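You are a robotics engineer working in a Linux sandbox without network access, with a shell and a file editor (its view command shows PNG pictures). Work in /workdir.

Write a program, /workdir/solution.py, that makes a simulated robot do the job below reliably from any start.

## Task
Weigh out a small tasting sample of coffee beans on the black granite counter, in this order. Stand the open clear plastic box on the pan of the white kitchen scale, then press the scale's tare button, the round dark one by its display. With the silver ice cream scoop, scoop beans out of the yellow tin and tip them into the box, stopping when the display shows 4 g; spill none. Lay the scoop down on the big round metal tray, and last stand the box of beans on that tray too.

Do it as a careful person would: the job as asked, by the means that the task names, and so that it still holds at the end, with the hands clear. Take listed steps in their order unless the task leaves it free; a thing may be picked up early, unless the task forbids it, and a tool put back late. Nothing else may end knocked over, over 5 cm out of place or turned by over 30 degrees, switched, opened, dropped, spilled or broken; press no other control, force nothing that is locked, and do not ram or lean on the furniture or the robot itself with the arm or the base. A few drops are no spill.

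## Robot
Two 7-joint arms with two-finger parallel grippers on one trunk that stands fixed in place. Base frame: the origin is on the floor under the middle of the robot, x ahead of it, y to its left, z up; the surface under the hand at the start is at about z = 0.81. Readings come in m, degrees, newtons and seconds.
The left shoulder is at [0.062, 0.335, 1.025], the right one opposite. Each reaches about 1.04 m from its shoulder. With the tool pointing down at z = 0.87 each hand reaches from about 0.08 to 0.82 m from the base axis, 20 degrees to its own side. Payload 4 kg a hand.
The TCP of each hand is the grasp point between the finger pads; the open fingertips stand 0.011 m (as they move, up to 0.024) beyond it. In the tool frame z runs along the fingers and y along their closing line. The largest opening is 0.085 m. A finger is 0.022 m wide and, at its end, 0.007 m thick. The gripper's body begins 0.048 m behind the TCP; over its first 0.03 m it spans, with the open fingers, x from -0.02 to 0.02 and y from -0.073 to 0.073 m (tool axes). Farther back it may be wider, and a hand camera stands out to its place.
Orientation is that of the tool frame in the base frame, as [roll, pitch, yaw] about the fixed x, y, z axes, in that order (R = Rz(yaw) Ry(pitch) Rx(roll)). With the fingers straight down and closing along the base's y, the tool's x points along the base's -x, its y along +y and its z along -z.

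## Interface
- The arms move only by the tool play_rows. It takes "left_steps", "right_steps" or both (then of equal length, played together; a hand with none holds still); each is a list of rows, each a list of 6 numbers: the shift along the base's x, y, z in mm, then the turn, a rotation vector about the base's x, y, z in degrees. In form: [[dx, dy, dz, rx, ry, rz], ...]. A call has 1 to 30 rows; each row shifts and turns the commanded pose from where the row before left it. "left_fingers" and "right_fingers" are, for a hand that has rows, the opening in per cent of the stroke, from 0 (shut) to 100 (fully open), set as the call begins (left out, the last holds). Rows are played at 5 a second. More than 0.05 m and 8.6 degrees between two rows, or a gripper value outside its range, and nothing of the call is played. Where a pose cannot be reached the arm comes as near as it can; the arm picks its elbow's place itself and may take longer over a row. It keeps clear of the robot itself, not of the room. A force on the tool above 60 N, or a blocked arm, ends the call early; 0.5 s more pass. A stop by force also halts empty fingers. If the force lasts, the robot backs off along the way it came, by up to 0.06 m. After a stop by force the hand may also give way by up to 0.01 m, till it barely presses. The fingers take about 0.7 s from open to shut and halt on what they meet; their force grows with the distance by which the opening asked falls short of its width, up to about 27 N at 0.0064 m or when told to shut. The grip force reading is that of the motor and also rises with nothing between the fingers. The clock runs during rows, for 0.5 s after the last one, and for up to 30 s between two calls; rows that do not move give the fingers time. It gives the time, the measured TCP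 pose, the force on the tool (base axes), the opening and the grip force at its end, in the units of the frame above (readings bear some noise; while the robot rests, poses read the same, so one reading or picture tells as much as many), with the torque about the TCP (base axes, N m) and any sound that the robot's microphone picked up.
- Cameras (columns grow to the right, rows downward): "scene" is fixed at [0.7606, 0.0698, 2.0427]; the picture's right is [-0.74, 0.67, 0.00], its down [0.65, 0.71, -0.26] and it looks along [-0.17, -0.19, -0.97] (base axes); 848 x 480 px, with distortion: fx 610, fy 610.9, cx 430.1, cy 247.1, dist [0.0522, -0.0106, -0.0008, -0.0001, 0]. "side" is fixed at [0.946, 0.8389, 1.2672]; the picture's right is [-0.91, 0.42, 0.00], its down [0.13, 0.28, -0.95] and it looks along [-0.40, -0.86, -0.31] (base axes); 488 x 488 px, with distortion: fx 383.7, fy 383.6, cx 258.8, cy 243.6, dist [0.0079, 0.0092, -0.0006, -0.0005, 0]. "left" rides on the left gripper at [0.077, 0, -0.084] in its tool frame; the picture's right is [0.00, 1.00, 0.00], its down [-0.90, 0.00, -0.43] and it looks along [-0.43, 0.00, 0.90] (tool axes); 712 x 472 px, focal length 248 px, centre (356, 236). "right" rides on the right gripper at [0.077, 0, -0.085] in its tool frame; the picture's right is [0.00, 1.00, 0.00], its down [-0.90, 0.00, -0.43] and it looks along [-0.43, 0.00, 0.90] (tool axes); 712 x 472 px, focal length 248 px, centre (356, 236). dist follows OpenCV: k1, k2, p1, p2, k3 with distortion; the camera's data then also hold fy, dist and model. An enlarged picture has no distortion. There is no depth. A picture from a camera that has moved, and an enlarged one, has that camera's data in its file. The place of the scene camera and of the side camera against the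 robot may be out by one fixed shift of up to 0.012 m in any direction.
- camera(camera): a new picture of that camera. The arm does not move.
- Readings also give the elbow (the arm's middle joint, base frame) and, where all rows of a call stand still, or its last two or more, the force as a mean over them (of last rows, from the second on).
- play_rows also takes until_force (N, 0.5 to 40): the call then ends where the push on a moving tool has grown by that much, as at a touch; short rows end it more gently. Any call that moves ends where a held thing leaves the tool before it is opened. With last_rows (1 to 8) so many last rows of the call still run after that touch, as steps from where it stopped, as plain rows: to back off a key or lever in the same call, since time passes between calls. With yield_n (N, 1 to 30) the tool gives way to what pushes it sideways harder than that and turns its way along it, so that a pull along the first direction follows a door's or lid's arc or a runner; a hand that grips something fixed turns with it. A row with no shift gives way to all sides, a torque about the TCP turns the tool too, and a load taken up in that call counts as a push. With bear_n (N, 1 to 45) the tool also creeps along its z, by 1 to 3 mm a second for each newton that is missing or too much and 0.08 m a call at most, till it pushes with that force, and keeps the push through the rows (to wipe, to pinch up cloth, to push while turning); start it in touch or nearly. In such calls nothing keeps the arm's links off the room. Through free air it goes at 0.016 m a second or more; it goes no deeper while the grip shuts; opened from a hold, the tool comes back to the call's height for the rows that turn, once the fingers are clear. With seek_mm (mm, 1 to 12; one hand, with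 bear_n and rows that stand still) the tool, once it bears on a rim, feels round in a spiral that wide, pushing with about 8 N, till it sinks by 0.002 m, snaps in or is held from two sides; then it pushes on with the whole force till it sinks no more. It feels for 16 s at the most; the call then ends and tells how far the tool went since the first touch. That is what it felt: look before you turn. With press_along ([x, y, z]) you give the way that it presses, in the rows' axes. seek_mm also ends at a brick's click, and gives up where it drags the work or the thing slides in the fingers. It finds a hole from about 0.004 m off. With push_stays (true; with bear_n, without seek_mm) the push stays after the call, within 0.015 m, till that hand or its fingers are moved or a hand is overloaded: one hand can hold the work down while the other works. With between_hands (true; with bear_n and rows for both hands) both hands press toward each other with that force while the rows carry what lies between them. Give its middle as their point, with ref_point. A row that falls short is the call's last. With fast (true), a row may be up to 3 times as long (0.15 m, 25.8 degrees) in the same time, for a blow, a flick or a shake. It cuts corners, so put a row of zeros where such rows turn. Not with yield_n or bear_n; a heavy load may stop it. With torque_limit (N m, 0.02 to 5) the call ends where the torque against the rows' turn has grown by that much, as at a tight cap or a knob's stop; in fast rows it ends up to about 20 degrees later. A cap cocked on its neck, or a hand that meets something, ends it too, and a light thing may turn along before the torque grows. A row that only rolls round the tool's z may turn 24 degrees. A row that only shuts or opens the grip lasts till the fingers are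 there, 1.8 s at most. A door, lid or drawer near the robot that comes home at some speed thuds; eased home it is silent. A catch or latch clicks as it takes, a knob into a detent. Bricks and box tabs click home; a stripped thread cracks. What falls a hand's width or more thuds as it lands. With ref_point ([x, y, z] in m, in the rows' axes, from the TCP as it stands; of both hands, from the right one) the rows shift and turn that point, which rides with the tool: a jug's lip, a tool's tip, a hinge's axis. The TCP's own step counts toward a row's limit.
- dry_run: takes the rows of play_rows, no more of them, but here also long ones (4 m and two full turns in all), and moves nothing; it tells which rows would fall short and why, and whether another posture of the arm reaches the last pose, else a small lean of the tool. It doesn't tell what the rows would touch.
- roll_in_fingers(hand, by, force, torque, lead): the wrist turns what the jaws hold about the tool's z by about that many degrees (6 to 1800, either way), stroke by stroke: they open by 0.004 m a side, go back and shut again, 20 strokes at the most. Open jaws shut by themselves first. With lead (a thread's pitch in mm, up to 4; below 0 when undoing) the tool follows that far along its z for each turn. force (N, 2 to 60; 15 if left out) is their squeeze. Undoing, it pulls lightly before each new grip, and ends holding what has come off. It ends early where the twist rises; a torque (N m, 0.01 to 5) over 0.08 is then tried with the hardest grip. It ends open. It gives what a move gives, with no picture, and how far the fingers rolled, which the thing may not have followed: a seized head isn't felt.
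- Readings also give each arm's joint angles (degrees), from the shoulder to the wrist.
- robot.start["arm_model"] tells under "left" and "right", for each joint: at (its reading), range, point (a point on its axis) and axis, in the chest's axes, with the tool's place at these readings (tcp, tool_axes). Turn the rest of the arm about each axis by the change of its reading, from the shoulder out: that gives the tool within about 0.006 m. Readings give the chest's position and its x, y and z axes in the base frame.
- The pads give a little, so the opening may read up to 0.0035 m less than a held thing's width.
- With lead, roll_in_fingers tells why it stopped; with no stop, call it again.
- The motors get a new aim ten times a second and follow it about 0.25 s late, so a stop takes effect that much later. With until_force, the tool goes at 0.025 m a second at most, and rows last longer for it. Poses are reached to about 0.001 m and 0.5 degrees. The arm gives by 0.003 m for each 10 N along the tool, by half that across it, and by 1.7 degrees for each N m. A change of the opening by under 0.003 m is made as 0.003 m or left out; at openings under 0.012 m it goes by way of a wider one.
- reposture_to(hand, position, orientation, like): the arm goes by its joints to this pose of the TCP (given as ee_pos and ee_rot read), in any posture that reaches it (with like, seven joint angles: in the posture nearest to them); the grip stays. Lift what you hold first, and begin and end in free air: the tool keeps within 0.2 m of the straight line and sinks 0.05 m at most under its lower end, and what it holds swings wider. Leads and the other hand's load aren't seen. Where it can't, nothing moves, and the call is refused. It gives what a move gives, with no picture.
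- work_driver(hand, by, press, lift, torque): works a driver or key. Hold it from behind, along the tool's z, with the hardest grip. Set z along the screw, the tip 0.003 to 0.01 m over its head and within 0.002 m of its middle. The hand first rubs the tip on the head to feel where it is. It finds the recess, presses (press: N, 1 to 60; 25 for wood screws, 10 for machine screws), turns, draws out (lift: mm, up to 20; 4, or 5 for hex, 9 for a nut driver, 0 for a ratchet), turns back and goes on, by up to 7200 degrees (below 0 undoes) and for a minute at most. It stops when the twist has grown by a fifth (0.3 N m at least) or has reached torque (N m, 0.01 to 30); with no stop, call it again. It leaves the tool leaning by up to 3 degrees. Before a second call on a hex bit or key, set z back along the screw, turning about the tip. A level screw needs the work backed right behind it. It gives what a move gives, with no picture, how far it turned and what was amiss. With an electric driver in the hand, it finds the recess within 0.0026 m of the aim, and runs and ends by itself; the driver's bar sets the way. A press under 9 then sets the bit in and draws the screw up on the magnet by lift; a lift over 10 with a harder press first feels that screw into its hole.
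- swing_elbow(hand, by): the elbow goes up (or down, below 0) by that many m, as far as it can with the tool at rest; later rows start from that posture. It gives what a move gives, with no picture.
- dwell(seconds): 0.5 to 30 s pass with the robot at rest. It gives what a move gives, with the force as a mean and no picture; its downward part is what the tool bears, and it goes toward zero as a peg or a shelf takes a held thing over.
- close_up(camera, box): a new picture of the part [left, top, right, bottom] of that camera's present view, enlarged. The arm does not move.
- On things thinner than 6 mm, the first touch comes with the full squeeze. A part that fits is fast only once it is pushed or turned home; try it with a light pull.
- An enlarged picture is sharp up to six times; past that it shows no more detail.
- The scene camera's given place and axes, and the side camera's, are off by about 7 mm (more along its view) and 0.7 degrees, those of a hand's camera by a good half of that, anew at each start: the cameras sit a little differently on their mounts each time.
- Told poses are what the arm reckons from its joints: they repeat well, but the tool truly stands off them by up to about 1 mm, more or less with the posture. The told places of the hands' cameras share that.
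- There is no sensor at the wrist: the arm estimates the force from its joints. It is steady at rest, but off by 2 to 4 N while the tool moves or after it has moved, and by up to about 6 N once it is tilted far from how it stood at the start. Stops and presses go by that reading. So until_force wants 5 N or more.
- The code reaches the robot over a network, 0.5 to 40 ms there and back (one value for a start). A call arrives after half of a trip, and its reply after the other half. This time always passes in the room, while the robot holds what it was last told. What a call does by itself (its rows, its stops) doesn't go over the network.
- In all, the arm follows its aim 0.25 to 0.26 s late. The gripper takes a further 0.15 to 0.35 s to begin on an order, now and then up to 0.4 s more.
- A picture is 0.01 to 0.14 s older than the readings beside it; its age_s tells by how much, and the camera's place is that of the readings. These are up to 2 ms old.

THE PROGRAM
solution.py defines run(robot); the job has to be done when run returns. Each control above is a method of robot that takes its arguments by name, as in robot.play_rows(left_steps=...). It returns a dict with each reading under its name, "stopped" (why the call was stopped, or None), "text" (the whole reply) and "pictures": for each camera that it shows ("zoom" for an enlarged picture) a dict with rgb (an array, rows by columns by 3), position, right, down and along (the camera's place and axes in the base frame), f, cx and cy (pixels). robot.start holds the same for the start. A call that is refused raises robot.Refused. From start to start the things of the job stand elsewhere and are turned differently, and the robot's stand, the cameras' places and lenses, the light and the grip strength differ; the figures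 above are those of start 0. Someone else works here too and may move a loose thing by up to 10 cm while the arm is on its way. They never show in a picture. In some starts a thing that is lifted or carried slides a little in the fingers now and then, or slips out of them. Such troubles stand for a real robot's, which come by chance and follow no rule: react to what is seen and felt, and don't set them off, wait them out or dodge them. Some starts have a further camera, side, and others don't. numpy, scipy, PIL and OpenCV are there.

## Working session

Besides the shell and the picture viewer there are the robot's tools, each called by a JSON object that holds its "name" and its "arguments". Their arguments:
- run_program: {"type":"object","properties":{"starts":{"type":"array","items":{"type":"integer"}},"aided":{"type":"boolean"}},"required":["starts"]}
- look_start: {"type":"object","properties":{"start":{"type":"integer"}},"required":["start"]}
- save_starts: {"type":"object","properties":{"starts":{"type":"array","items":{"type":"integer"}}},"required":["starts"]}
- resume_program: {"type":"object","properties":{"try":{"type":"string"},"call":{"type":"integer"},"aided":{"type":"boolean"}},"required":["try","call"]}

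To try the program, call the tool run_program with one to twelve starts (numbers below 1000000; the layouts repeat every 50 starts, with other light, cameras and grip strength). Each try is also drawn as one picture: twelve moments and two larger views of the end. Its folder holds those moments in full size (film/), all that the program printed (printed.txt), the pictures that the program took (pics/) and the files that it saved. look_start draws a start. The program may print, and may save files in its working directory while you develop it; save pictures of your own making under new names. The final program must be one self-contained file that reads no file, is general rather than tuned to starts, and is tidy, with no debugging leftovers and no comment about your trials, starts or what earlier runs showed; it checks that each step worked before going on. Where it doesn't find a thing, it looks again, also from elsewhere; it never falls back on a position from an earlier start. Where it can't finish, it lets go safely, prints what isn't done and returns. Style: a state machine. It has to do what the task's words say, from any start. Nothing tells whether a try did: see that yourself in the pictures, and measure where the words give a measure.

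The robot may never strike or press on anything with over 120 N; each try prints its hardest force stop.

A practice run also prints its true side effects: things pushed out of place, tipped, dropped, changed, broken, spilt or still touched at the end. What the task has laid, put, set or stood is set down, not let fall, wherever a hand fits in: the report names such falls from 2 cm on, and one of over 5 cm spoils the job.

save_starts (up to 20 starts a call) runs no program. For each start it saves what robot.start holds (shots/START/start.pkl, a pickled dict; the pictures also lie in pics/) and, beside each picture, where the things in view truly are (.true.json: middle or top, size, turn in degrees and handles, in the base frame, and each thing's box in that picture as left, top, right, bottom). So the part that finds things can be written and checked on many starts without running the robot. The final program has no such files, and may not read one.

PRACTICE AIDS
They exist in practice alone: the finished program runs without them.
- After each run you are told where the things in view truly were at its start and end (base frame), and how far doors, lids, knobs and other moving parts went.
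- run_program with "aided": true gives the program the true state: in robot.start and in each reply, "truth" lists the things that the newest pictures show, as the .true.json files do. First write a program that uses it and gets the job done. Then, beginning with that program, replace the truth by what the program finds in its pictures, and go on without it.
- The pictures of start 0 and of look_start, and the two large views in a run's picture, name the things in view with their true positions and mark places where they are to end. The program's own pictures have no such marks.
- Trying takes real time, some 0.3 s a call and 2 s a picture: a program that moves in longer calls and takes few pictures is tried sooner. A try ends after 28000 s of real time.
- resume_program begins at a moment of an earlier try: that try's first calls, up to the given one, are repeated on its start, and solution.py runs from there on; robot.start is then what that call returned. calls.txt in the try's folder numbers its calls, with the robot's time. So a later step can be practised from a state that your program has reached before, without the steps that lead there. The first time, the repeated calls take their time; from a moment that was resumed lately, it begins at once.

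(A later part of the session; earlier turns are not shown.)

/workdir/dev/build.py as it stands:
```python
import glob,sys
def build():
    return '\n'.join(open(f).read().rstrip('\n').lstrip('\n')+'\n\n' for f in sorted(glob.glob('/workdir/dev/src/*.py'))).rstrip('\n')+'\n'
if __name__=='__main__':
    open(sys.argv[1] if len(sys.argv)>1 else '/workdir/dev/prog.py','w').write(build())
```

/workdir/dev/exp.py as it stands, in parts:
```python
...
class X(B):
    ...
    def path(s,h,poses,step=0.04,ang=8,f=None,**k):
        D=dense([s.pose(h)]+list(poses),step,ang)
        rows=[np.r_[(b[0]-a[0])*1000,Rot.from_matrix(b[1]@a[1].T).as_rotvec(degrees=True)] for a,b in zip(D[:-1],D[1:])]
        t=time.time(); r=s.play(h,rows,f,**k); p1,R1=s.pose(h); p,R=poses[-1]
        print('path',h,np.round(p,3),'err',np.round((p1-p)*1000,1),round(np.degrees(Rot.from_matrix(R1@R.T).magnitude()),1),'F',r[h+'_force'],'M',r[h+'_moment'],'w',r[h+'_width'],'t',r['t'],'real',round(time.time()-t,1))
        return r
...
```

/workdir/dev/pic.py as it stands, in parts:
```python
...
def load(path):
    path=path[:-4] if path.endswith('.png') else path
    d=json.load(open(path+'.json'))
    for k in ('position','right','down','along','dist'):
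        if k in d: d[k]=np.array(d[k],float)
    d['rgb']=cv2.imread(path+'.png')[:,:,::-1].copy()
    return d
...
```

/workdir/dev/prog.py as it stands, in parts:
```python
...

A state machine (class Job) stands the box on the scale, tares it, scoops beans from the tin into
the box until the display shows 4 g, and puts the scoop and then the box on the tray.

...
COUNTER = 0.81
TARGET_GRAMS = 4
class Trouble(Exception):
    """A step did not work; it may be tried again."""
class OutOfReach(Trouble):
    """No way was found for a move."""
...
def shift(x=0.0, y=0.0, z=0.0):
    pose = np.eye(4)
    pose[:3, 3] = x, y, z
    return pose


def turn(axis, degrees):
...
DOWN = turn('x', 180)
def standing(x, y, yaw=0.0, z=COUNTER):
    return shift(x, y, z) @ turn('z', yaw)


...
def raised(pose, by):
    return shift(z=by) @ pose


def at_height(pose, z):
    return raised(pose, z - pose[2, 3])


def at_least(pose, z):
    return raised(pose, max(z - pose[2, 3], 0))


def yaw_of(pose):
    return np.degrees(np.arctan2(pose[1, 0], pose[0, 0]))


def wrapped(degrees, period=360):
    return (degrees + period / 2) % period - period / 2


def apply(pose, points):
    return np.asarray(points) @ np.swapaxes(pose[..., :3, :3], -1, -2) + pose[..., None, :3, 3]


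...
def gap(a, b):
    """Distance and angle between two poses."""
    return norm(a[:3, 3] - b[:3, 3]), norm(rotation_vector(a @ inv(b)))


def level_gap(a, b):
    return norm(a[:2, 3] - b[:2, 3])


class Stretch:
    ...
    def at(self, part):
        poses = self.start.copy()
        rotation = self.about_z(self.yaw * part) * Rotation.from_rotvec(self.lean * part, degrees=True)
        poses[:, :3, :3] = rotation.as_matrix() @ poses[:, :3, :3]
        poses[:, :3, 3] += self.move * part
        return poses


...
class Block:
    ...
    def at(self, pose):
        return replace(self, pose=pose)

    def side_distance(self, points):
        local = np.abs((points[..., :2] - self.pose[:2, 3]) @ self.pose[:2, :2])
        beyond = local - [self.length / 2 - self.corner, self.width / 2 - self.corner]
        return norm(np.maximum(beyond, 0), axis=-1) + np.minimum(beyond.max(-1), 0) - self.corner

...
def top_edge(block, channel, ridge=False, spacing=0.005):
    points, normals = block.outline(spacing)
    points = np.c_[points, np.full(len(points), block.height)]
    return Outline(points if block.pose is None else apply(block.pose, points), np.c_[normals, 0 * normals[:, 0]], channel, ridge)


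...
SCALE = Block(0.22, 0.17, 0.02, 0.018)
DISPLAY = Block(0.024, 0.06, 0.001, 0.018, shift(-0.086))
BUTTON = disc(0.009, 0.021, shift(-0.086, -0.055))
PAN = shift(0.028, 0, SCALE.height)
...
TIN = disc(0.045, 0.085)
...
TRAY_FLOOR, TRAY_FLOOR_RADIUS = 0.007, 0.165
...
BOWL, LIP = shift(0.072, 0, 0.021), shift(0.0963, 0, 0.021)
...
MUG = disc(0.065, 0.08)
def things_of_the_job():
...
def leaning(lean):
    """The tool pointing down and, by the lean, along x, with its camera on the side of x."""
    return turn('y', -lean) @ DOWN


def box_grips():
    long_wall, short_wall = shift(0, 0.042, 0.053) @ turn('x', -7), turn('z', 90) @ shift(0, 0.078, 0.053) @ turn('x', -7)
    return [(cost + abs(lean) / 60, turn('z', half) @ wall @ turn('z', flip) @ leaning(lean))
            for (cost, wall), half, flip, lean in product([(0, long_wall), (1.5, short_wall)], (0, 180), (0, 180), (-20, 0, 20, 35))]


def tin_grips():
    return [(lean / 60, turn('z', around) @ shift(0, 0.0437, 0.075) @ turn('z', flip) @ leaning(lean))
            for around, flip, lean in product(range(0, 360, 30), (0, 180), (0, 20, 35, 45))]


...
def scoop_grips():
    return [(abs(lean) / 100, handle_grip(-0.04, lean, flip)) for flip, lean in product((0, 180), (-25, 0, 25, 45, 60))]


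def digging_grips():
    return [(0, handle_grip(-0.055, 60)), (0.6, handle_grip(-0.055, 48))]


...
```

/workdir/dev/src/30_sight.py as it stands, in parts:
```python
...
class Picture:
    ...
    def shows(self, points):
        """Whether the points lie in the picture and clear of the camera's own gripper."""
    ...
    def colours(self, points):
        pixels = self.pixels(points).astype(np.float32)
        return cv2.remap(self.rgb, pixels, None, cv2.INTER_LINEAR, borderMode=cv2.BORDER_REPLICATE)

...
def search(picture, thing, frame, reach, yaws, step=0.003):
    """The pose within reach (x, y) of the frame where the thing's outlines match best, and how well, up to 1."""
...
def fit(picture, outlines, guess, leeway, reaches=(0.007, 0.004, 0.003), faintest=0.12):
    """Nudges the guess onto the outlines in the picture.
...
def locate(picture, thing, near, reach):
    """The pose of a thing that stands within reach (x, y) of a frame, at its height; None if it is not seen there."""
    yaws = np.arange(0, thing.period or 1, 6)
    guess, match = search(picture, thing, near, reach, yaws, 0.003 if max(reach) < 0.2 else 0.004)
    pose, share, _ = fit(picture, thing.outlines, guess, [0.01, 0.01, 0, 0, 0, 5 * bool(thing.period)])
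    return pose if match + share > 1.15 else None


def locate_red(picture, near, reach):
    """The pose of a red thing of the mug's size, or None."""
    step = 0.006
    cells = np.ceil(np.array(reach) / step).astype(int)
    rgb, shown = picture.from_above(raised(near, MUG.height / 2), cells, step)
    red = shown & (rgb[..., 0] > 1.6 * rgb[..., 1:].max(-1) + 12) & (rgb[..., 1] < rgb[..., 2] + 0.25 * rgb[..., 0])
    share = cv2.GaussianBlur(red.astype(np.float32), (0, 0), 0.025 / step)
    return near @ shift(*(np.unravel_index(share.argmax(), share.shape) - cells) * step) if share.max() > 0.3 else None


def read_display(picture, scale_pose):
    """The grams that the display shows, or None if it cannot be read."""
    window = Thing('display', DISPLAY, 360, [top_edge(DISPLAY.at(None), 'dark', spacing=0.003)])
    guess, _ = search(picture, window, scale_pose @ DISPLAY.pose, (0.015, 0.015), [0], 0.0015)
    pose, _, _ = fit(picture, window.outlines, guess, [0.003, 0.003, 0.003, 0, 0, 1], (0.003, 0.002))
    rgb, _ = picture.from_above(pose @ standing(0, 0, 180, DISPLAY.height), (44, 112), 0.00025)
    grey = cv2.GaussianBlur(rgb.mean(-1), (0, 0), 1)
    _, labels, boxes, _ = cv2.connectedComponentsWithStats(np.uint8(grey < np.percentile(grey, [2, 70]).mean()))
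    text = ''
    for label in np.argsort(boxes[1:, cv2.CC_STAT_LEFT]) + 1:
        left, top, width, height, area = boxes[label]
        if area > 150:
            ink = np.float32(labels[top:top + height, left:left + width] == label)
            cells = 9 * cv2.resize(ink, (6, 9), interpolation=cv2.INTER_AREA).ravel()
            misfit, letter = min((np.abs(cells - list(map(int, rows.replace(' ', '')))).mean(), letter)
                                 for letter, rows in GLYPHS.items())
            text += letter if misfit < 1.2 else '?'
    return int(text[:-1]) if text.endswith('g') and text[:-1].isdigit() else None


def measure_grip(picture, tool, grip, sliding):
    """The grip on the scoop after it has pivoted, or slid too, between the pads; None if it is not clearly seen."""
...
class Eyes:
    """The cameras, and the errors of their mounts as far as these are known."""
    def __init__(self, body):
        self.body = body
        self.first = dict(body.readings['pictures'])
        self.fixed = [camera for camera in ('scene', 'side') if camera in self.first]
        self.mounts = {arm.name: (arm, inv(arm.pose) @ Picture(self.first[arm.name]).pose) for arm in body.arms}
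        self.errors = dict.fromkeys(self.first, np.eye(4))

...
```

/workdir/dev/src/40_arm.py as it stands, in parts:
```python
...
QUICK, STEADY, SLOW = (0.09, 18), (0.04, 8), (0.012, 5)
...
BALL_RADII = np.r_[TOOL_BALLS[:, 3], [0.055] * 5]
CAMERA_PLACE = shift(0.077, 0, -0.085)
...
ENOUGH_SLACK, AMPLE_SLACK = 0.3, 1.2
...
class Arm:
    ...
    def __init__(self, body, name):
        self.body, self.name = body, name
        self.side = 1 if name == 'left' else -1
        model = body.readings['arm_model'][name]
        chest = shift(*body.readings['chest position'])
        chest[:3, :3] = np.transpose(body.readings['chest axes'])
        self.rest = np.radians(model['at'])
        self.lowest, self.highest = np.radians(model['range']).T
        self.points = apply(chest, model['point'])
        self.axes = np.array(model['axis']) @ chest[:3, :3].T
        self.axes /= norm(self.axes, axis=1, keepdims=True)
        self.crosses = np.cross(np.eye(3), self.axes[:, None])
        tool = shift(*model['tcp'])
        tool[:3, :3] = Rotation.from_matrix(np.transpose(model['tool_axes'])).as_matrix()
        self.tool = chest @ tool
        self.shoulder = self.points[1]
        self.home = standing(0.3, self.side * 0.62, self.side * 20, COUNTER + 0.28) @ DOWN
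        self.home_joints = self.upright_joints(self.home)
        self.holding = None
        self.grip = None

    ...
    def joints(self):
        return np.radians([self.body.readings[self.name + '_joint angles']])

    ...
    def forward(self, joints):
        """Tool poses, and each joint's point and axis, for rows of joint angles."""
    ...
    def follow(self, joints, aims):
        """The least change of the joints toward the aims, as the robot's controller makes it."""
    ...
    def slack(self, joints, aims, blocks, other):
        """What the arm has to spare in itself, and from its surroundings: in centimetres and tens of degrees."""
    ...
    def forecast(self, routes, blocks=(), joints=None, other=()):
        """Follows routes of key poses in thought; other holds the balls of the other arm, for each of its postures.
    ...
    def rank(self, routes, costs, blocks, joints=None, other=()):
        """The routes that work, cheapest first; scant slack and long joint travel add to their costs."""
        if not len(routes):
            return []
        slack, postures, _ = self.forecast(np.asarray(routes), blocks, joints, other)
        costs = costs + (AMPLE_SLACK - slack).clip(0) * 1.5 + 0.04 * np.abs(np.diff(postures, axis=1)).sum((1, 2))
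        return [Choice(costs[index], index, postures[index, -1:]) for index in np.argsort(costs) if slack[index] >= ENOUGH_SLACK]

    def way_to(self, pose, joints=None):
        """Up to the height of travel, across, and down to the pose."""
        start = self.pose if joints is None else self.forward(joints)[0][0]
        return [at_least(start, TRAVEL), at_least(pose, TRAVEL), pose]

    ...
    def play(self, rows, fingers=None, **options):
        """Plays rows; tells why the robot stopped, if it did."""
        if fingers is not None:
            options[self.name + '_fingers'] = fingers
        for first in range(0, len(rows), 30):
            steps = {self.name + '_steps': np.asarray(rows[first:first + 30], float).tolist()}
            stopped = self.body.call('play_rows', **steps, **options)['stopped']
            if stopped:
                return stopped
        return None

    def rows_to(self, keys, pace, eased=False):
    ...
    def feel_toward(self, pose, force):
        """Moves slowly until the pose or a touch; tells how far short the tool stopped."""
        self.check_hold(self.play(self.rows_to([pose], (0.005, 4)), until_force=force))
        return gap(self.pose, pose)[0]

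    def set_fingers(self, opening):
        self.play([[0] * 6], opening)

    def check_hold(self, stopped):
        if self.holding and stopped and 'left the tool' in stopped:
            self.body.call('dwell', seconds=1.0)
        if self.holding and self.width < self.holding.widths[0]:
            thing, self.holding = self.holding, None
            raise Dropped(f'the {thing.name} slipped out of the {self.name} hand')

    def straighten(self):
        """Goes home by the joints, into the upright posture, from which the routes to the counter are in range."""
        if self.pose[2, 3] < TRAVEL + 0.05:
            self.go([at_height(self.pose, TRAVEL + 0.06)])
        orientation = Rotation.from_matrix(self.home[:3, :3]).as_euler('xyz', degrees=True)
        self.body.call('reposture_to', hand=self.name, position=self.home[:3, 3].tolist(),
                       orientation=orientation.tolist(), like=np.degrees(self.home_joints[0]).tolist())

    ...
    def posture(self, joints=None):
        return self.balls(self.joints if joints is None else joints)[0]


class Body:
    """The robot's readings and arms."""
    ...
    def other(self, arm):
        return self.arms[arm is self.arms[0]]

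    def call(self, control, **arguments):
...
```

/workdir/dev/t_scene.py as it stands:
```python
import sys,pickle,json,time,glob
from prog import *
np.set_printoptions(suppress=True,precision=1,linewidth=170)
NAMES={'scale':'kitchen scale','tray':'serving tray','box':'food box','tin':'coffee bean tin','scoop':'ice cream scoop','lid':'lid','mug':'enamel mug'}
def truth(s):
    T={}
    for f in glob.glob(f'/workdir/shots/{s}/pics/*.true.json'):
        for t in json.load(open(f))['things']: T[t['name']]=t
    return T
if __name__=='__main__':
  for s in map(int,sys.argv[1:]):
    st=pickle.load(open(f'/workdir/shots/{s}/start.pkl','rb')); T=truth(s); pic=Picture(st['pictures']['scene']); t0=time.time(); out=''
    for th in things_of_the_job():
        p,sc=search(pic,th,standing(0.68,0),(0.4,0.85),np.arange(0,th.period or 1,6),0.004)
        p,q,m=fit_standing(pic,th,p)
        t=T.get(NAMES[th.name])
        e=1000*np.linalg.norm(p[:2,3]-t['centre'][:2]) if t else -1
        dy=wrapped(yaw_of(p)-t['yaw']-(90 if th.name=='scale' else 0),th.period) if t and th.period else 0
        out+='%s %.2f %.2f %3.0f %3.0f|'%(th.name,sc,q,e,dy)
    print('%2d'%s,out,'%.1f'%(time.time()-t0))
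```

```bash
cd /workdir/dev; python - <<'E'
p='src/40_arm.py'; s=open(p).read()
s=s.replace("standing(0.3, self.side * 0.62, self.side * 20, COUNTER + 0.28)","standing(0.28, self.side * 0.71, self.side * 30, COUNTER + 0.26)")
open(p,'w').write(s)
p='src/30_sight.py'; s=open(p).read()
a=s.index("def locate_red"); b=s.index("def read_display")
s=s[:a]+'''def locate_red(picture, others):
    """The pose of a red thing of the mug's size that stands apart from the other blocks, or None."""
    spots = np.stack(np.meshgrid(np.arange(0.3, 1.1, 0.005), np.arange(-1, 1, 0.005), [COUNTER + MUG.height / 2]), -1)[:, :, 0]
    red, green, blue = np.moveaxis(picture.colours(spots), -1, 0)
    sight = picture.pose[:3, 3] - spots
    found = picture.shows(spots) & (sight[..., 2] > 0.6 * norm(sight, axis=-1))
    found &= (red > 1.45 * np.maximum(green, blue) + 8) & (green < blue + 0.17 * red)
    for block in others:
        found &= block.side_distance(spots) > 0.015
    share = cv2.GaussianBlur(np.float32(found), (0, 0), 5)
    return standing(*spots.reshape(-1, 3)[share.argmax(), :2]) if share.max() > 0.25 else None


def bare_counter(picture, block):
    """Whether the picture shows nothing but the dark counter where the block would stand."""
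    ring = np.c_[block.outline(0.01)[0] * 1.2, np.zeros(len(block.outline(0.01)[0]))]
    spots = apply(block.pose, np.linspace(0, 1, 8)[:, None, None] * ring)
    middle = np.stack(np.meshgrid(np.arange(0.45, 0.9, 0.02), np.arange(-0.5, 0.5, 0.02), [COUNTER]), -1)[:, :, 0]
    return picture.shows(spots).all() and (picture.colours(spots).max(-1) > 1.6 * np.median(picture.colours(middle)) + 15).mean() < 0.02


'''+s[b:]
open(p,'w').write(s)
E
cat > src/50_scooping.py <<'E'

# ---------------------------------------------------------------------------------------- scooping

# These give poses of the scoop.  A frame lies on the floor of the tin or the box, its x the way that the scoop heads.
CARRY_PITCH = 35
CARRY_HEIGHT, MOUTH_HEIGHT, POUR_HEIGHT = 0.145, 0.078, 0.05
DIG_DEPTH = 0.022
FULL_TILT = 88

Scooping = namedtuple('Scooping', 'cost tin_frame box_frame roll_side')


def bowl_at(frame, height, pitch=CARRY_PITCH, roll=0.0):
    return frame @ shift(z=height) @ turn('y', pitch) @ turn('x', roll) @ inv(BOWL)


def lip_at(frame, ahead, height, pitch):
    return frame @ shift(ahead, 0, height) @ turn('y', pitch) @ inv(LIP)


def roll_for(tilt):
    """The roll that, at the carrying pitch, tilts the bowl so far from level."""
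    return np.degrees(np.arccos(np.cos(np.radians(tilt)) / np.cos(np.radians(CARRY_PITCH))))


def rolling(frame, height, first, last, pitch=CARRY_PITCH, step=15):
    return [bowl_at(frame, height, pitch, roll) for roll in np.linspace(first, last, int(abs(last - first) / step) + 2)[1:]]


def plunge(frame):
    """From the tin's mouth down to the beans, steep enough for the handle to clear the rim."""
    return [bowl_at(frame, MOUTH_HEIGHT, pitch) for pitch in (47, 58)] + [lip_at(frame, 0.008, 0.05, 68)]


def dig_stroke(frame, depth):
    """Into the beans, across the tin, and straight up."""
    return [lip_at(frame, *key) for key in ((0.008, depth, 68), (0.016, depth, 62), (0.024, depth, 56), (0.032, depth, 52),
                                            (0.032, 0.052, 50))]


def settling(frame):
    """Rocks the full bowl in the tin's mouth, so that loose beans fall back there and not on the way."""
    return ([bowl_at(frame, MOUTH_HEIGHT - 0.004, 42), bowl_at(frame, MOUTH_HEIGHT, 28)] + rolling(frame, MOUTH_HEIGHT, 0, 22, 28)
            + rolling(frame, MOUTH_HEIGHT, 22, -22, 28) + [bowl_at(frame, MOUTH_HEIGHT, 32, -10), bowl_at(frame, MOUTH_HEIGHT)])


def pouring_frames(box_pose):
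    """Frames in the box, and sides to roll to, from which the beans fall along its length."""
    return [(abs(angle - 45) / 50, box_pose @ turn('z', end) @ shift(-0.015) @ turn('z', side * angle), side)
            for end, side, angle in product((0, 180), (1, -1), (25, 40, 55, 70))]


def plan_scooping(arm, grip, tin_pose, box_pose, blocks, joints=None, other=()):
    """The best headings for a dig and for the pour that follows it, or None."""
    tin_frames = [standing(*tin_pose[:2, 3], heading) for heading in range(0, 360, 15)]
    routes = [np.array([bowl_at(frame, CARRY_HEIGHT), bowl_at(frame, MOUTH_HEIGHT), plunge(frame)[-1],
                        *dig_stroke(frame, DIG_DEPTH)[::3], bowl_at(frame, MOUTH_HEIGHT, 28, 22),
                        bowl_at(frame, MOUTH_HEIGHT, 28, -22), bowl_at(frame, CARRY_HEIGHT)]) @ grip for frame in tin_frames]
    digs = arm.rank(routes, 0, blocks, joints, other)[:6]
    pairs = list(product(digs, pouring_frames(box_pose)))
    routes = [np.array([at_height(bowl_at(frame, 0), bowl_at(tin_frames[0], CARRY_HEIGHT)[2, 3]), bowl_at(frame, POUR_HEIGHT),
                        *rolling(frame, POUR_HEIGHT, 0, side * roll_for(FULL_TILT), step=45)]) @ grip
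              for _, (_, frame, side) in pairs]
    costs = [dig.cost + cost + abs(wrapped(yaw_of(frame) - yaw_of(tin_frames[dig.index]))) / 200 for dig, (cost, frame, _) in pairs]
    for choice in arm.rank(routes, np.array(costs), blocks, np.reshape([dig.joints for dig, _ in pairs], (-1, 7)), other):
        dig, (_, frame, side) = pairs[choice.index]
        return Scooping(choice.cost, tin_frames[dig.index], frame, side)
    return None

E
cat > src/60_worker.py <<'E'

# ------------------------------------------------------------------------------- looking and moving

HOVER = 0.05
COUNTER_MIDDLE, COUNTER_REACH = standing(0.68, 0), (0.4, 0.88)


def views_of(point, distance, tilts, turn_step=45):
    """Tool poses whose camera sees the point from that distance, clear of the fingers; the cost grows with the tilt."""
    return [(tilt / 50, shift(*point) @ turn('z', side) @ turn('y', tilt) @ turn('z', roll - side) @ shift(z=distance)
             @ DOWN @ turn('y', 8) @ inv(CAMERA_PLACE))
            for tilt in tilts for side in range(0, 360 if tilt else 1, turn_step) for roll in range(0, 360, 30)]


class Worker:
    """Finds things, takes them and puts them down."""

    def __init__(self, robot):
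        self.body = Body(robot)
        self.arms = self.body.arms
        self.eyes = Eyes(self.body)
        self.things = things_of_the_job()
        self.scale, self.tray, self.box, self.tin, self.scoop, self.lid, self.mug = self.things
        self.overview = None

    def holder(self, thing):
        return next((arm for arm in self.arms if arm.holding is thing), None)

    def standing_things(self, *ignored):
        return [thing for thing in self.things if thing.pose is not None and thing not in ignored and not self.holder(thing)]

    def blocks(self, *ignored):
        """What the arms keep clear of; they may reach down into the tray."""
        return [replace(thing.block, height=TRAY_FLOOR + 0.002) if thing is self.tray else thing.block
                for thing in self.standing_things(*ignored)]

    def park(self, *arms):
        for arm in arms or self.arms:
            if not arm.holding:
                arm.park(self.blocks())

    # Looking

    def floor_under(self, thing, pose):
        """The height of what the thing would stand on."""
        for support, height in ((self.scale, SCALE.height), (self.tray, TRAY_FLOOR)):
            if thing.widths and support.pose is not None and support.block.side_distance(pose[:3, 3]) < -0.02:
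                return COUNTER + height
        return COUNTER

    def spot(self, picture, thing, anywhere=False):
        """Looks for the thing in the picture, near its last place or anywhere; notes its pose if it is there."""
        if thing is self.mug:
            pose = locate_red(picture, self.blocks(thing))
        elif anywhere or thing.pose is None:
            pose = locate(picture, thing, COUNTER_MIDDLE, COUNTER_REACH)
        else:
            pose = locate(picture, thing, thing.pose, (0.13, 0.13))
        if pose is not None and abs(pose[2, 3] - self.floor_under(thing, pose)) > 0.002:
            pose = locate(picture, thing, at_height(pose, self.floor_under(thing, pose)), (0.03, 0.03))
        if pose is None:
            return False
        yaw = yaw_of(pose)
        if thing.pose is not None:
            yaw = yaw_of(thing.pose) + (wrapped(yaw - yaw_of(thing.pose), thing.period) if thing.period else 0)
        thing.pose = standing(*pose[:2, 3], yaw, self.floor_under(thing, pose))
        return True

    def go_to_view(self, views, arms, other=None):
        """Takes a free hand to the best of the views, keeping clear of the postures in other or parking the other arm."""
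        found = []
        for arm in arms:
            routes = [arm.way_to(pose) for _, pose in views]
            choices = arm.rank(routes, np.array([cost for cost, _ in views]), self.blocks(), other=() if other is None else other)
            found += [(choice.cost, arm, routes[choice.index]) for choice in choices[:1]]
        if not found:
            raise OutOfReach('no hand can get a view')
        _, arm, route = min(found, key=lambda option: option[0])
        if other is None:
            self.park(self.body.other(arm))
        arm.go(route, QUICK)
        return arm

    def look_from_above(self, point, distance):
        """A picture of the point's surroundings from a free hand."""
        busy = [arm for arm in self.arms if arm.holding]
        arm = self.go_to_view(views_of(point, distance, (0, 25, 45), 90), [arm for arm in self.arms if not arm.holding],
                              busy[0].posture() if busy else None)
        return self.eyes.picture(arm.name)

    def find(self, thing):
        """Looks for a thing where it last was, then with the fixed cameras, then all over the counter."""
        if thing.pose is not None and self.spot(self.look_from_above(thing.place, 0.32), thing):
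            return
        self.park()
        if any(self.spot(self.eyes.picture(camera), thing, anywhere=True) for camera in self.eyes.fixed):
            return
        for y in (0.55, 0.2, -0.2, -0.55):
            if self.spot(self.look_from_above((0.62, y, COUNTER), 0.42), thing, anywhere=True):
                return
        raise Trouble(f'the {thing.name} is nowhere to be seen')

    def still_there(self, thing, arm):
        """Looks at the thing with the hand that is about to work on it, or else finds it anew."""
        before = thing.pose
        if not self.spot(self.eyes.picture(arm.name), thing):
            self.find(thing)
            return False
        distance, angle = gap(before, thing.pose)
        return distance < 0.02 and angle < 10

    def calibrate(self):
        """Finds how the cameras sit on their mounts, from several views of the scale."""
        def sighting(picture):
            guess, _ = search(picture, self.scale, self.scale.pose, (0.14, 0.14), np.arange(-30, 31, 3), 0.005)
            _, share, marks = fit(picture, self.scale.outlines, guess, [0.01, 0.01, 0.015, 1, 1, 2], (0.015, 0.008, 0.003, 0.002))
            return [marks] if share > 0.6 else []
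        sightings = {'scene': sighting(self.eyes.close_up('scene', self.scale.place, 0.2))}
        for arm in self.arms:
            views, sightings[arm.name] = views_of(raised(self.scale.pose, SCALE.height)[:3, 3], 0.27, (0, 20, 35)), []
            for _ in range(3):
                self.go_to_view(views, [arm])
                sightings[arm.name] += sighting(self.eyes.picture(arm.name))
                views = [(cost, pose) for cost, pose in views if abs(wrapped(yaw_of(pose) - yaw_of(arm.pose))) > 70]
        if not all(sightings[arm.name] for arm in self.arms):
            raise Trouble('a hand camera did not see the scale')
        self.scale.pose = self.eyes.calibrate(sightings, self.scale.pose)

    # Moving things

    def carry_height(self, thing, start, end):
        """The least height at which the thing clears everything between two poses."""
        way = np.linspace(start[:3, 3], end[:3, 3], 15)
        radius = thing.shape.length / 2 + 0.005
        tops = [other.place[2] + other.shape.height for other in self.standing_things(thing)
                if other.block.side_distance(way).min() < radius]
        return max(tops + [start[2, 3], end[2, 3]]) + 0.016

    def plan_put(self, arm, thing, grip, places, joints=None, sag=0.0):
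        """The cost and the tool's route for bringing the held thing to the best of the places, or None."""
        start = (arm.pose if joints is None else arm.forward(joints)[0][0]) @ inv(grip)
        floor = at_height(start, COUNTER)
        heights = np.array([self.carry_height(thing, floor, place) + sag for _, place in places])
        routes = [np.array([at_least(start, height), at_height(place, height), place]) @ grip
                  for height, (_, place) in zip(heights, places)]
        costs = np.array([cost for cost, _ in places]) + 8 * (heights - COUNTER)
        for choice in arm.rank(routes, costs, self.blocks(thing), joints):
            return choice.cost, list(routes[choice.index])
        return None

    def plan_take(self, thing, grips, afterwards, arms):
        """The hand and grip that take the thing at the least cost, counting afterwards(arm, grip, joints)."""
        options = []
        for arm in arms:
            routes = [arm.way_to(thing.pose @ grip) for _, grip in grips]
            choices = arm.rank(routes, np.array([cost for cost, _ in grips]), self.blocks(thing))
            options += [(choice, arm) for choice in choices[:8]]
        least, best = np.inf, None
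        for choice, arm in sorted(options, key=lambda option: option[0].cost):
            if choice.cost + 1 < least:
                later = afterwards(arm, grips[choice.index][1], choice.joints)
                if later and choice.cost + later[0] < least:
                    least, best = choice.cost + later[0], (arm, grips[choice.index][1])
        if best is None:
            raise OutOfReach(f'no hand can take the {thing.name} and go on with it')
        return best

    def take(self, thing, grips, afterwards, arms=None):
        """Grips the thing where it stands; gives the arm that holds it."""
        for _ in range(4):
            arm, grip = self.plan_take(thing, grips, afterwards, arms or self.arms)
            self.park(self.body.other(arm))
            arm.go(arm.way_to(raised(thing.pose @ grip, HOVER)), QUICK, thing.opening)
            if self.still_there(thing, arm):
                break
        else:
            raise Trouble(f'the {thing.name} cannot be seen well enough to take it')
        aim = thing.pose @ grip
        if level_gap(arm.pose, aim) > 0.003:
            arm.go([raised(aim, HOVER - 0.01)])
        if arm.feel_toward(aim, 10) < 0.006:
            arm.set_fingers(0)
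            if thing.widths[0] < arm.width < thing.widths[1]:
                arm.holding, arm.grip = thing, grip
                return arm
        self.let_go(arm, thing)
        raise Trouble(f'the fingers missed the {thing.name}')

    def let_go(self, arm, thing):
        arm.holding = None
        arm.set_fingers(thing.opening)
        arm.go([raised(arm.pose, HOVER)])

    def put(self, arm, places, sag=0.0):
        """Sets the held thing down by feel on the best of the places; by sag it may hang lower than its grip tells."""
        thing = arm.holding
        plan = self.plan_put(arm, thing, arm.grip, places, sag=sag)
        if plan is None:
            raise OutOfReach(f'the {arm.name} hand cannot put the {thing.name} down there')
        lifted, above, aim = plan[1]
        self.park(self.body.other(arm))
        arm.go([lifted])
        arm.go([above], eased=True)
        if arm.feel_toward(raised(aim, -0.005), 14 if sag else 8) > 0.022:
            arm.go([above])
            raise Trouble(f'something is in the way under the {thing.name}')
        thing.pose = aim @ inv(arm.grip)
        self.let_go(arm, thing)

    def bring(self, thing, grips, places):
        """Moves the thing to the best of the places; gives the arm that did it."""
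        arm = self.holder(thing) or self.take(thing, grips, lambda arm, grip, joints: self.plan_put(arm, thing, grip, places, joints))
        self.put(arm, places)
        return arm

    def free_places(self, thing, yaws, cost_of, count):
        """The cheapest places on the bare counter with room for the thing and for fingers round it."""
        others = [other.block for other in self.standing_things(thing)]
        outline = top_edge(thing.shape, 'grey', spacing=0.02).points
        places, spots = [], [standing(x, y) for x, y in product(np.arange(0.4, 0.85, 0.035), np.arange(-0.7, 0.71, 0.035))]
        for spot in sorted(spots, key=cost_of):
            if len(places) < count and all(level_gap(spot, place) > 0.045 for _, place in places):
                places += [(cost_of(spot), pose) for pose in (spot @ turn('z', yaw) for yaw in yaws)
                           if all(block.side_distance(apply(pose, outline)).min() > 0.015 + block.height / 2 for block in others)
                           and bare_counter(self.overview, thing.shape.at(pose))]
        return places

E
cat > src/70_job.py <<'E'

# ----------------------------------------------------------------------------------------- the job

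TRIES = 4
MOST_DIGS = 8


class Job(Worker):
    """The state machine.  Each state does one step, checks it, and gives the next state."""

    def __init__(self, robot):
        super().__init__(robot)
        self.undone = ['stand the box on the scale', 'tare the scale', f'weigh out {TARGET_GRAMS} g',
                       'lay the scoop on the tray', 'stand the box on the tray']
        self.tin_home = None
        self.picking_grip = None
        self.scooping = None
        self.reader = None
        self.beans_on_scoop = False
        self.grams = 0
        self.digs = 0
        self.depth = DIG_DEPTH

    def run(self):
        state, failures = self.survey, Counter()
        while state:
            try:
                state = state()
            except Trouble as trouble:
                print(f'{state.__name__}: {trouble}')
                failures[state] += 1
                if failures[state] >= TRIES:
                    self.give_up()
                    break
                self.recover()
        print('Not done: ' + '; '.join(self.undone) if self.undone else 'Done.')

    def mark_done(self, words):
        self.undone = [step for step in self.undone if words not in step]

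    def recover(self):
        """Takes the free hands away and looks whether things have moved."""
        self.reader = None
        try:
            self.park()
            picture = self.eyes.picture('scene')
        except Trouble as trouble:
            print(f'recover: {trouble}')
            return
        for thing in self.standing_things():
            before = thing.pose
            if self.spot(picture, thing) and gap(before, thing.pose)[0] < 0.012 and gap(before, thing.pose)[1] < 6:
                thing.pose = before

    def give_up(self):
        """Empties the scoop, sets down what the hands hold, brings the tin back and takes the hands away."""
        steps = [self.empty_scoop] + [lambda arm=arm: self.set_aside(arm) for arm in self.arms] + [self.return_tin, self.park]
        for step in steps:
            try:
                step()
            except Trouble as trouble:
                print(f'give_up: {trouble}')

    def set_aside(self, arm, cost_of=None):
        if arm.holding:
            places = self.free_places(arm.holding, range(0, 360, 30), cost_of or (lambda spot: 4 * level_gap(spot, arm.pose)), 120)
            self.put(arm, places, self.uncurl(arm))

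    # The display

    def view_display(self, arms, other=None, unlike=None):
        """Takes a free hand to where its camera has the display in plain view."""
        display = (self.scale.pose @ DISPLAY.pose @ shift(z=DISPLAY.height))[:3, 3]
        views = []
        for cost, pose in views_of(0.7 * display + 0.3 * (self.scale.pose @ PAN)[:3, 3], 0.26, (15, 35, 52), 30):
            sight = np.linspace(display, (pose @ CAMERA_PLACE)[:3, 3], 14)[1:]
            room = min(block.distance(sight).min() for block in self.blocks(self.scale)) - 0.02
            if other is not None:
                room = min(room, (norm(sight[:, None, None] - other, axis=-1) - BALL_RADII).min() - 0.025)
            if room > 0 and (unlike is None or norm(sight[-1] - (unlike @ CAMERA_PLACE)[:3, 3]) > 0.1):
                views.append((cost / 2 + 30 * max(0.02 - room, 0), pose))
        self.reader = self.go_to_view(views, arms, other)

    def read(self):
        """The grams on the display."""
        for attempt in range(3):
            if self.reader is None or attempt:
                scooper = self.holder(self.scoop)
                self.view_display([arm for arm in self.arms if not arm.holding], scooper and scooper.posture(),
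                                  self.reader and self.reader.pose)
                self.spot(self.eyes.picture(self.reader.name), self.scale)
            grams = read_display(self.eyes.close_up(self.reader.name, (self.scale.pose @ shift(-0.02))[:3, 3], 0.11), self.scale.pose)
            if grams is not None:
                return grams
        raise Trouble('the display cannot be read')

    # States

    def survey(self):
        for arm in self.arms:
            arm.straighten()
        self.overview = self.eyes.picture('scene')
        for thing in self.things:
            self.spot(self.overview, thing, anywhere=True)
        for thing in (self.scale, self.tray, self.box, self.tin, self.scoop):
            if thing.pose is None:
                self.find(thing)
        if self.mug.pose is None:
            self.spot(self.look_from_above((self.tin.place + self.scoop.place) / 2, 0.42), self.mug)
        self.park()
        self.calibrate()
        self.park()
        self.overview = self.eyes.picture('scene')
        for thing in self.standing_things(self.scale, self.mug):
            self.spot(self.overview, thing)
        self.tin_home = self.tin.pose
        return self.box_to_scale

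    def box_to_scale(self):
        pan = self.scale.pose @ PAN
        self.bring(self.box, box_grips(), [(0, pan @ turn('z', yaw)) for yaw in (90, -90)])
        self.reader = None
        if self.read() < 30 or level_gap(self.box.pose, self.scale.pose @ PAN) > 0.02:
            raise Trouble('the box does not stand on the pan')
        self.mark_done('box on the scale')
        return self.tare

    def tare(self):
        button = self.scale.pose @ BUTTON.pose @ shift(z=BUTTON.height)
        presses = [(abs(lean) / 40, button @ turn('z', yaw) @ leaning(lean) @ shift(0.008 * np.sign(lean), 0, -0.024))
                   for yaw, lean in product(range(0, 360, 20), (-20, 0, 20, 30, 40))]
        options = [(choice, arm) for arm in self.arms for choice in
                   arm.rank([arm.way_to(pose) for _, pose in presses], np.array([cost for cost, _ in presses]), self.blocks(self.scale))]
        if not options:
            raise OutOfReach('no hand reaches the tare button')
        choice, arm = min(options, key=lambda option: option[0].cost)
        press = inv(self.scale.pose) @ presses[choice.index][1]
        self.reader = None
        self.park(self.body.other(arm))
        arm.go(arm.way_to(raised(self.scale.pose @ press, HOVER)), QUICK, 0)
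        if not self.still_there(self.scale, arm):
            raise Trouble('the scale has moved')
        arm.go([raised(self.scale.pose @ press, 0.008)])
        arm.play([[0, 0, -2, 0, 0, 0]] * 9, until_force=8)
        arm.go([raised(self.scale.pose @ press, HOVER)])
        for _ in range(4):
            if self.read() == 0:
                self.mark_done('tare')
                return self.fetch_tin
            self.body.call('dwell', seconds=1.5)
        raise Trouble('the display did not go to zero')

    def scooping_from_home(self, tin_pose):
        """The cheapest scooping plan of either arm, with that arm, or None."""
        blocks = self.blocks(self.tin, self.scoop) + [TIN.at(tin_pose)]
        plans = [(plan_scooping(arm, digging_grips()[0][1], tin_pose, self.box.pose, blocks, arm.home_joints), arm)
                 for arm in self.arms if norm(tin_pose[:2, 3] - arm.shoulder[:2]) < 0.66]
        return min((pair for pair in plans if pair[0]), key=lambda pair: pair[0].cost, default=None)

    def fetch_tin(self):
        """Brings the tin nearer if the scoop cannot be worked in it where it stands."""
        self.reader = None
        if self.holder(self.tin) or not self.scooping_from_home(self.tin.pose):
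            arm = min(self.arms, key=lambda arm: norm(arm.shoulder - self.tin.place))

            def cost_of(spot):
                return (8 * max(abs(norm(spot[:2, 3] - arm.shoulder[:2]) - 0.5) - 0.06, 0)
                        + 2 * level_gap(spot, self.box.pose) + 2 * level_gap(spot, self.tin.pose))
            spots = [(cost, spot) for cost, spot in self.free_places(self.tin, [0], cost_of, 5) if self.scooping_from_home(spot)]
            self.bring(self.tin, tin_grips(), [(cost + abs(by) / 100, spot @ turn('z', yaw_of(self.tin.pose) + by))
                                               for (cost, spot), by in product(spots, (-40, 0, 40))])
        return self.take_scoop

    def take_scoop(self):
        """Takes the scoop from behind, the bowl pointing away from the wrist."""
        def scooping(arm, grip, joints):
            lifted = raised(arm.forward(joints)[0][0], CARRY_HEIGHT)
            return next((plan_scooping(arm, grip, self.tin.pose, self.box.pose, self.blocks(self.scoop), choice.joints)
                         for choice in arm.rank([[lifted]], 0, [], joints)), None)
        self.reader = None
        arm = self.holder(self.scoop)
        if arm is None:
            try:
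                arm = self.take(self.scoop, digging_grips(), scooping)
            except OutOfReach:
                return self.turn_scoop
            self.picking_grip = arm.grip
        arm.go([at_least(arm.pose, COUNTER + CARRY_HEIGHT)])
        self.check_grip(arm, sliding=True)
        return self.dig

    def turn_scoop(self):
        """Lays the scoop so that it can be taken from behind."""
        found = self.scooping_from_home(self.tin.pose)
        if not found:
            return self.fetch_tin
        arm, grip = found[1], digging_grips()[0][1]

        def cost_of(spot):
            return 6 * max(abs(norm(spot[:2, 3] - arm.shoulder[:2]) - 0.6) - 0.1, 0) + 3 * level_gap(spot, self.scoop.pose)
        places = self.free_places(self.scoop, range(0, 360, 20), cost_of, 120)
        choices = arm.rank([arm.way_to(pose @ grip, arm.home_joints) for _, pose in places], np.array([cost for cost, _ in places]),
                           self.blocks(self.scoop), arm.home_joints)
        self.bring(self.scoop, scoop_grips(), [(2 * choice.cost, places[choice.index][1]) for choice in choices[:15]])
        return self.take_scoop

    def check_grip(self, arm, sliding):
        """Looks how the scoop sits in the fingers, where it may pivot and slide; gives the picture."""
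        picture = self.eyes.close_up(arm.name, (arm.pose @ inv(arm.grip) @ BOWL)[:3, 3], 0.062)
        grip = measure_grip(picture, arm.pose, arm.grip, sliding)
        if grip is not None:
            arm.grip = grip
        return picture

    def enter_tin(self, arm, heading):
        """Brings the bowl into the tin's mouth; gives the frame there."""
        def frame():
            return standing(*self.tin.place[:2], heading)
        for _ in range(3):
            arm.go([bowl_at(frame(), CARRY_HEIGHT) @ arm.grip], eased=self.beans_on_scoop)
            before = self.tin.pose
            if not self.spot(self.eyes.picture(arm.name), self.tin):
                self.reader = None
                self.find(self.tin)
            elif level_gap(before, self.tin.pose) < 0.01:
                break
        else:
            raise Trouble('the tin cannot be seen well enough to scoop from it')
        if level_gap(before, self.tin.pose) > 0.06 or arm.feel_toward(bowl_at(frame(), MOUTH_HEIGHT) @ arm.grip, 8) > 0.01:
            arm.go([raised(arm.pose, 0.05)])
            raise Trouble('the scoop met something on its way into the tin')
        self.spot(self.check_grip(arm, sliding=True), self.tin)
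        return frame()

    def dig(self):
        arm = self.holder(self.scoop)
        if arm is None:
            return self.take_scoop
        helper = self.body.other(arm)
        if self.digs >= MOST_DIGS:
            raise Trouble('the scoop does not bring up enough beans')
        arm.go([at_least(arm.pose @ inv(arm.grip) @ BOWL, COUNTER + CARRY_HEIGHT) @ inv(BOWL) @ arm.grip])
        self.scooping = plan_scooping(arm, arm.grip, self.tin.pose, self.box.pose, self.blocks())
        if self.scooping is None:
            return self.regrip
        self.post_reader(arm, helper)
        frame = self.enter_tin(arm, yaw_of(self.scooping.tin_frame))
        self.digs += 1
        self.beans_on_scoop = True
        arm.go([pose @ arm.grip for pose in plunge(frame)])
        arm.go([pose @ arm.grip for pose in dig_stroke(frame, self.depth)], SLOW)
        self.spot(self.check_grip(arm, sliding=False), self.tin)
        frame = standing(*self.tin.place[:2], yaw_of(frame))
        arm.go([pose @ arm.grip for pose in settling(frame)])
        arm.play([[0, 0, 20, 0, 0, 0], [0, 0, -20, 0, 0, 0]] * 2)
        self.check_grip(arm, sliding=False)
        arm.go([bowl_at(frame, CARRY_HEIGHT) @ arm.grip], eased=True)
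        return self.pour

    def post_reader(self, arm, helper):
        """Has the other hand watch the display from outside the room that the scooping takes."""
        _, tin_frame, box_frame, side = self.scooping
        keys = [bowl_at(tin_frame, CARRY_HEIGHT), plunge(tin_frame)[-1], bowl_at(tin_frame, CARRY_HEIGHT),
                bowl_at(box_frame, CARRY_HEIGHT), *rolling(box_frame, POUR_HEIGHT, -side * 30, side * 90, step=31)]
        postures = arm.posture(arm.forecast(np.array([keys]) @ arm.grip)[1][0])
        if self.reader is not helper or helper.slack(helper.joints, helper.pose[None], [], postures)[1, 0] < ENOUGH_SLACK:
            self.view_display([helper], postures)
            self.spot(self.eyes.picture(helper.name), self.scale)
        self.grams = self.read()

    def pour(self):
        """Tips the bowl a little further at a time and jogs it, so that the beans trickle."""
        arm = self.holder(self.scoop)
        if arm is None:
            return self.take_scoop
        _, _, frame, side = self.scooping
        before, tilt = self.grams, CARRY_PITCH
        above = at_height(bowl_at(frame, 0), bowl_at(COUNTER_MIDDLE, CARRY_HEIGHT)[2, 3]) @ arm.grip
        arm.go([above], eased=True)
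        arm.go([bowl_at(frame, POUR_HEIGHT) @ arm.grip], eased=True)
        jog = np.r_[35 * self.box.pose[:3, 0] * np.sign(self.box.pose[:3, 0] @ frame[:3, 0]), 0, 0, 0]
        self.grams = self.read()
        while self.grams < TARGET_GRAMS and tilt < FULL_TILT:
            near = self.grams >= TARGET_GRAMS - 1
            tilt += 1.5 if near else 3
            rows = arm.rows_to([bowl_at(frame, POUR_HEIGHT, roll=side * roll_for(tilt)) @ arm.grip], STEADY)
            arm.check_hold(arm.play([*rows, jog, -jog] + [0 * jog] * (2 if self.grams else 0), fast=True))
            self.grams = self.read()
        arm.go([pose @ arm.grip for pose in rolling(frame, POUR_HEIGHT, side * roll_for(tilt), 0, step=6)])
        arm.go([above], eased=True)
        self.grams = self.read()
        if self.grams >= TARGET_GRAMS:
            return self.empty_scoop
        if self.grams - before < 1:
            self.depth = max(self.depth - 0.003, 0.014)
        return self.dig

    def empty_scoop(self):
        """Tips what is left back into the tin, to either side, as beans also lie on the bowl's edges."""
        arm = self.holder(self.scoop)
        if arm and self.beans_on_scoop:
            arm.go([at_least(arm.pose @ inv(arm.grip) @ BOWL, COUNTER + CARRY_HEIGHT) @ inv(BOWL) @ arm.grip])
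            frame = self.enter_tin(arm, yaw_of(self.scooping.tin_frame))
            if self.reader:
                self.grams = self.read()
                self.park(self.reader)
                self.reader = None
            for side in (1, -1):
                frame = self.tip_out(arm, frame, side)
            self.beans_on_scoop = False
            arm.go([bowl_at(frame, CARRY_HEIGHT) @ arm.grip])
        if self.grams == TARGET_GRAMS:
            self.mark_done('weigh')
        return self.lay_scoop

    def tip_out(self, arm, frame, side):
        """Rolls the bowl over in the tin's mouth, at a heading where the wrist can, and shakes it; gives the new frame."""
        def turning(by, pitch):
            return [bowl_at(frame @ turn('z', by * part), MOUTH_HEIGHT, CARRY_PITCH + (pitch - CARRY_PITCH) * part)
                    for part in np.linspace(0, 1, 7)[1:]]
        options = list(product(range(-90, 91, 15), (35, 48), (115, 100, 85)))
        routes = [np.array(turning(by, pitch)[1::2] + [bowl_at(frame @ turn('z', by), MOUTH_HEIGHT, pitch, side * roll * part)
                                                       for part in (0.33, 0.67, 1)]) @ arm.grip for by, pitch, roll in options]
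        for choice in arm.rank(routes, np.array([(115 - roll) / 20 for _, _, roll in options]), self.blocks()):
            by, pitch, roll = options[choice.index]
            turned = frame @ turn('z', by)
            arm.go([pose @ arm.grip for pose in turning(by, pitch) + rolling(turned, MOUTH_HEIGHT, 0, side * roll, pitch)], QUICK)
            arm.play([[0, 0, 30, 0, 0, 0], [0, 0, -30, 0, 0, 0]] * 2, fast=True)
            arm.go([pose @ arm.grip for pose in rolling(turned, MOUTH_HEIGHT, side * roll, 0, pitch) + [bowl_at(turned, MOUTH_HEIGHT)]], QUICK)
            return turned
        raise OutOfReach('the wrist cannot tip the scoop out')

    def uncurl(self, arm):
        """For laying it down, takes the scoop as it was picked up; gives how far its bowl has sunk since."""
        if arm.holding is not self.scoop or self.picking_grip is None:
            return 0.0
        sag = max((self.picking_grip @ inv(arm.grip) @ BOWL)[2, 3] * -1 + BOWL[2, 3], 0.001)
        arm.grip = self.picking_grip
        return sag

    def regrip(self):
        """Lays the scoop down to take it afresh."""
        arm = self.holder(self.scoop)
        self.empty_scoop()
        self.set_aside(arm)
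        return self.fetch_tin

    def tray_places(self, thing, offsets):
        """Poses at these offsets (x, y) from the tray's middle, turned every way, where the thing has room on its floor."""
        outline = top_edge(thing.shape, 'grey', spacing=0.02).points
        poses = [standing(*self.tray.place[:2], yaw, COUNTER + TRAY_FLOOR) @ shift(*offset)
                 for yaw, offset in product(range(0, 360, 20), offsets)]
        return [pose for pose in poses if norm((apply(pose, outline) - self.tray.place)[:, :2], axis=1).max() < TRAY_FLOOR_RADIUS
                and all(block.side_distance(apply(pose, outline)).min() > 0.02 for block in self.blocks(thing, self.tray))]

    def on_tray(self, thing):
        return not self.holder(thing) and level_gap(thing.pose, self.tray.pose) < TRAY_FLOOR_RADIUS - 0.04

    def lay_scoop(self):
        """Lays the scoop to one side of the tray, by way of the counter and the other hand if the tray is far."""
        self.reader = None
        self.spot(self.eyes.picture('scene'), self.tray)
        places = [(6 * (0.09 - abs((inv(pose) @ self.tray.pose)[1, 3])), pose) for pose in
                  self.tray_places(self.scoop, list(product((0, -0.03, -0.055), (-0.09, -0.06, -0.03, 0.03, 0.06, 0.09))))]
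        arm = self.holder(self.scoop)
        if arm:
            sag = self.uncurl(arm)
            try:
                self.put(arm, places, sag)
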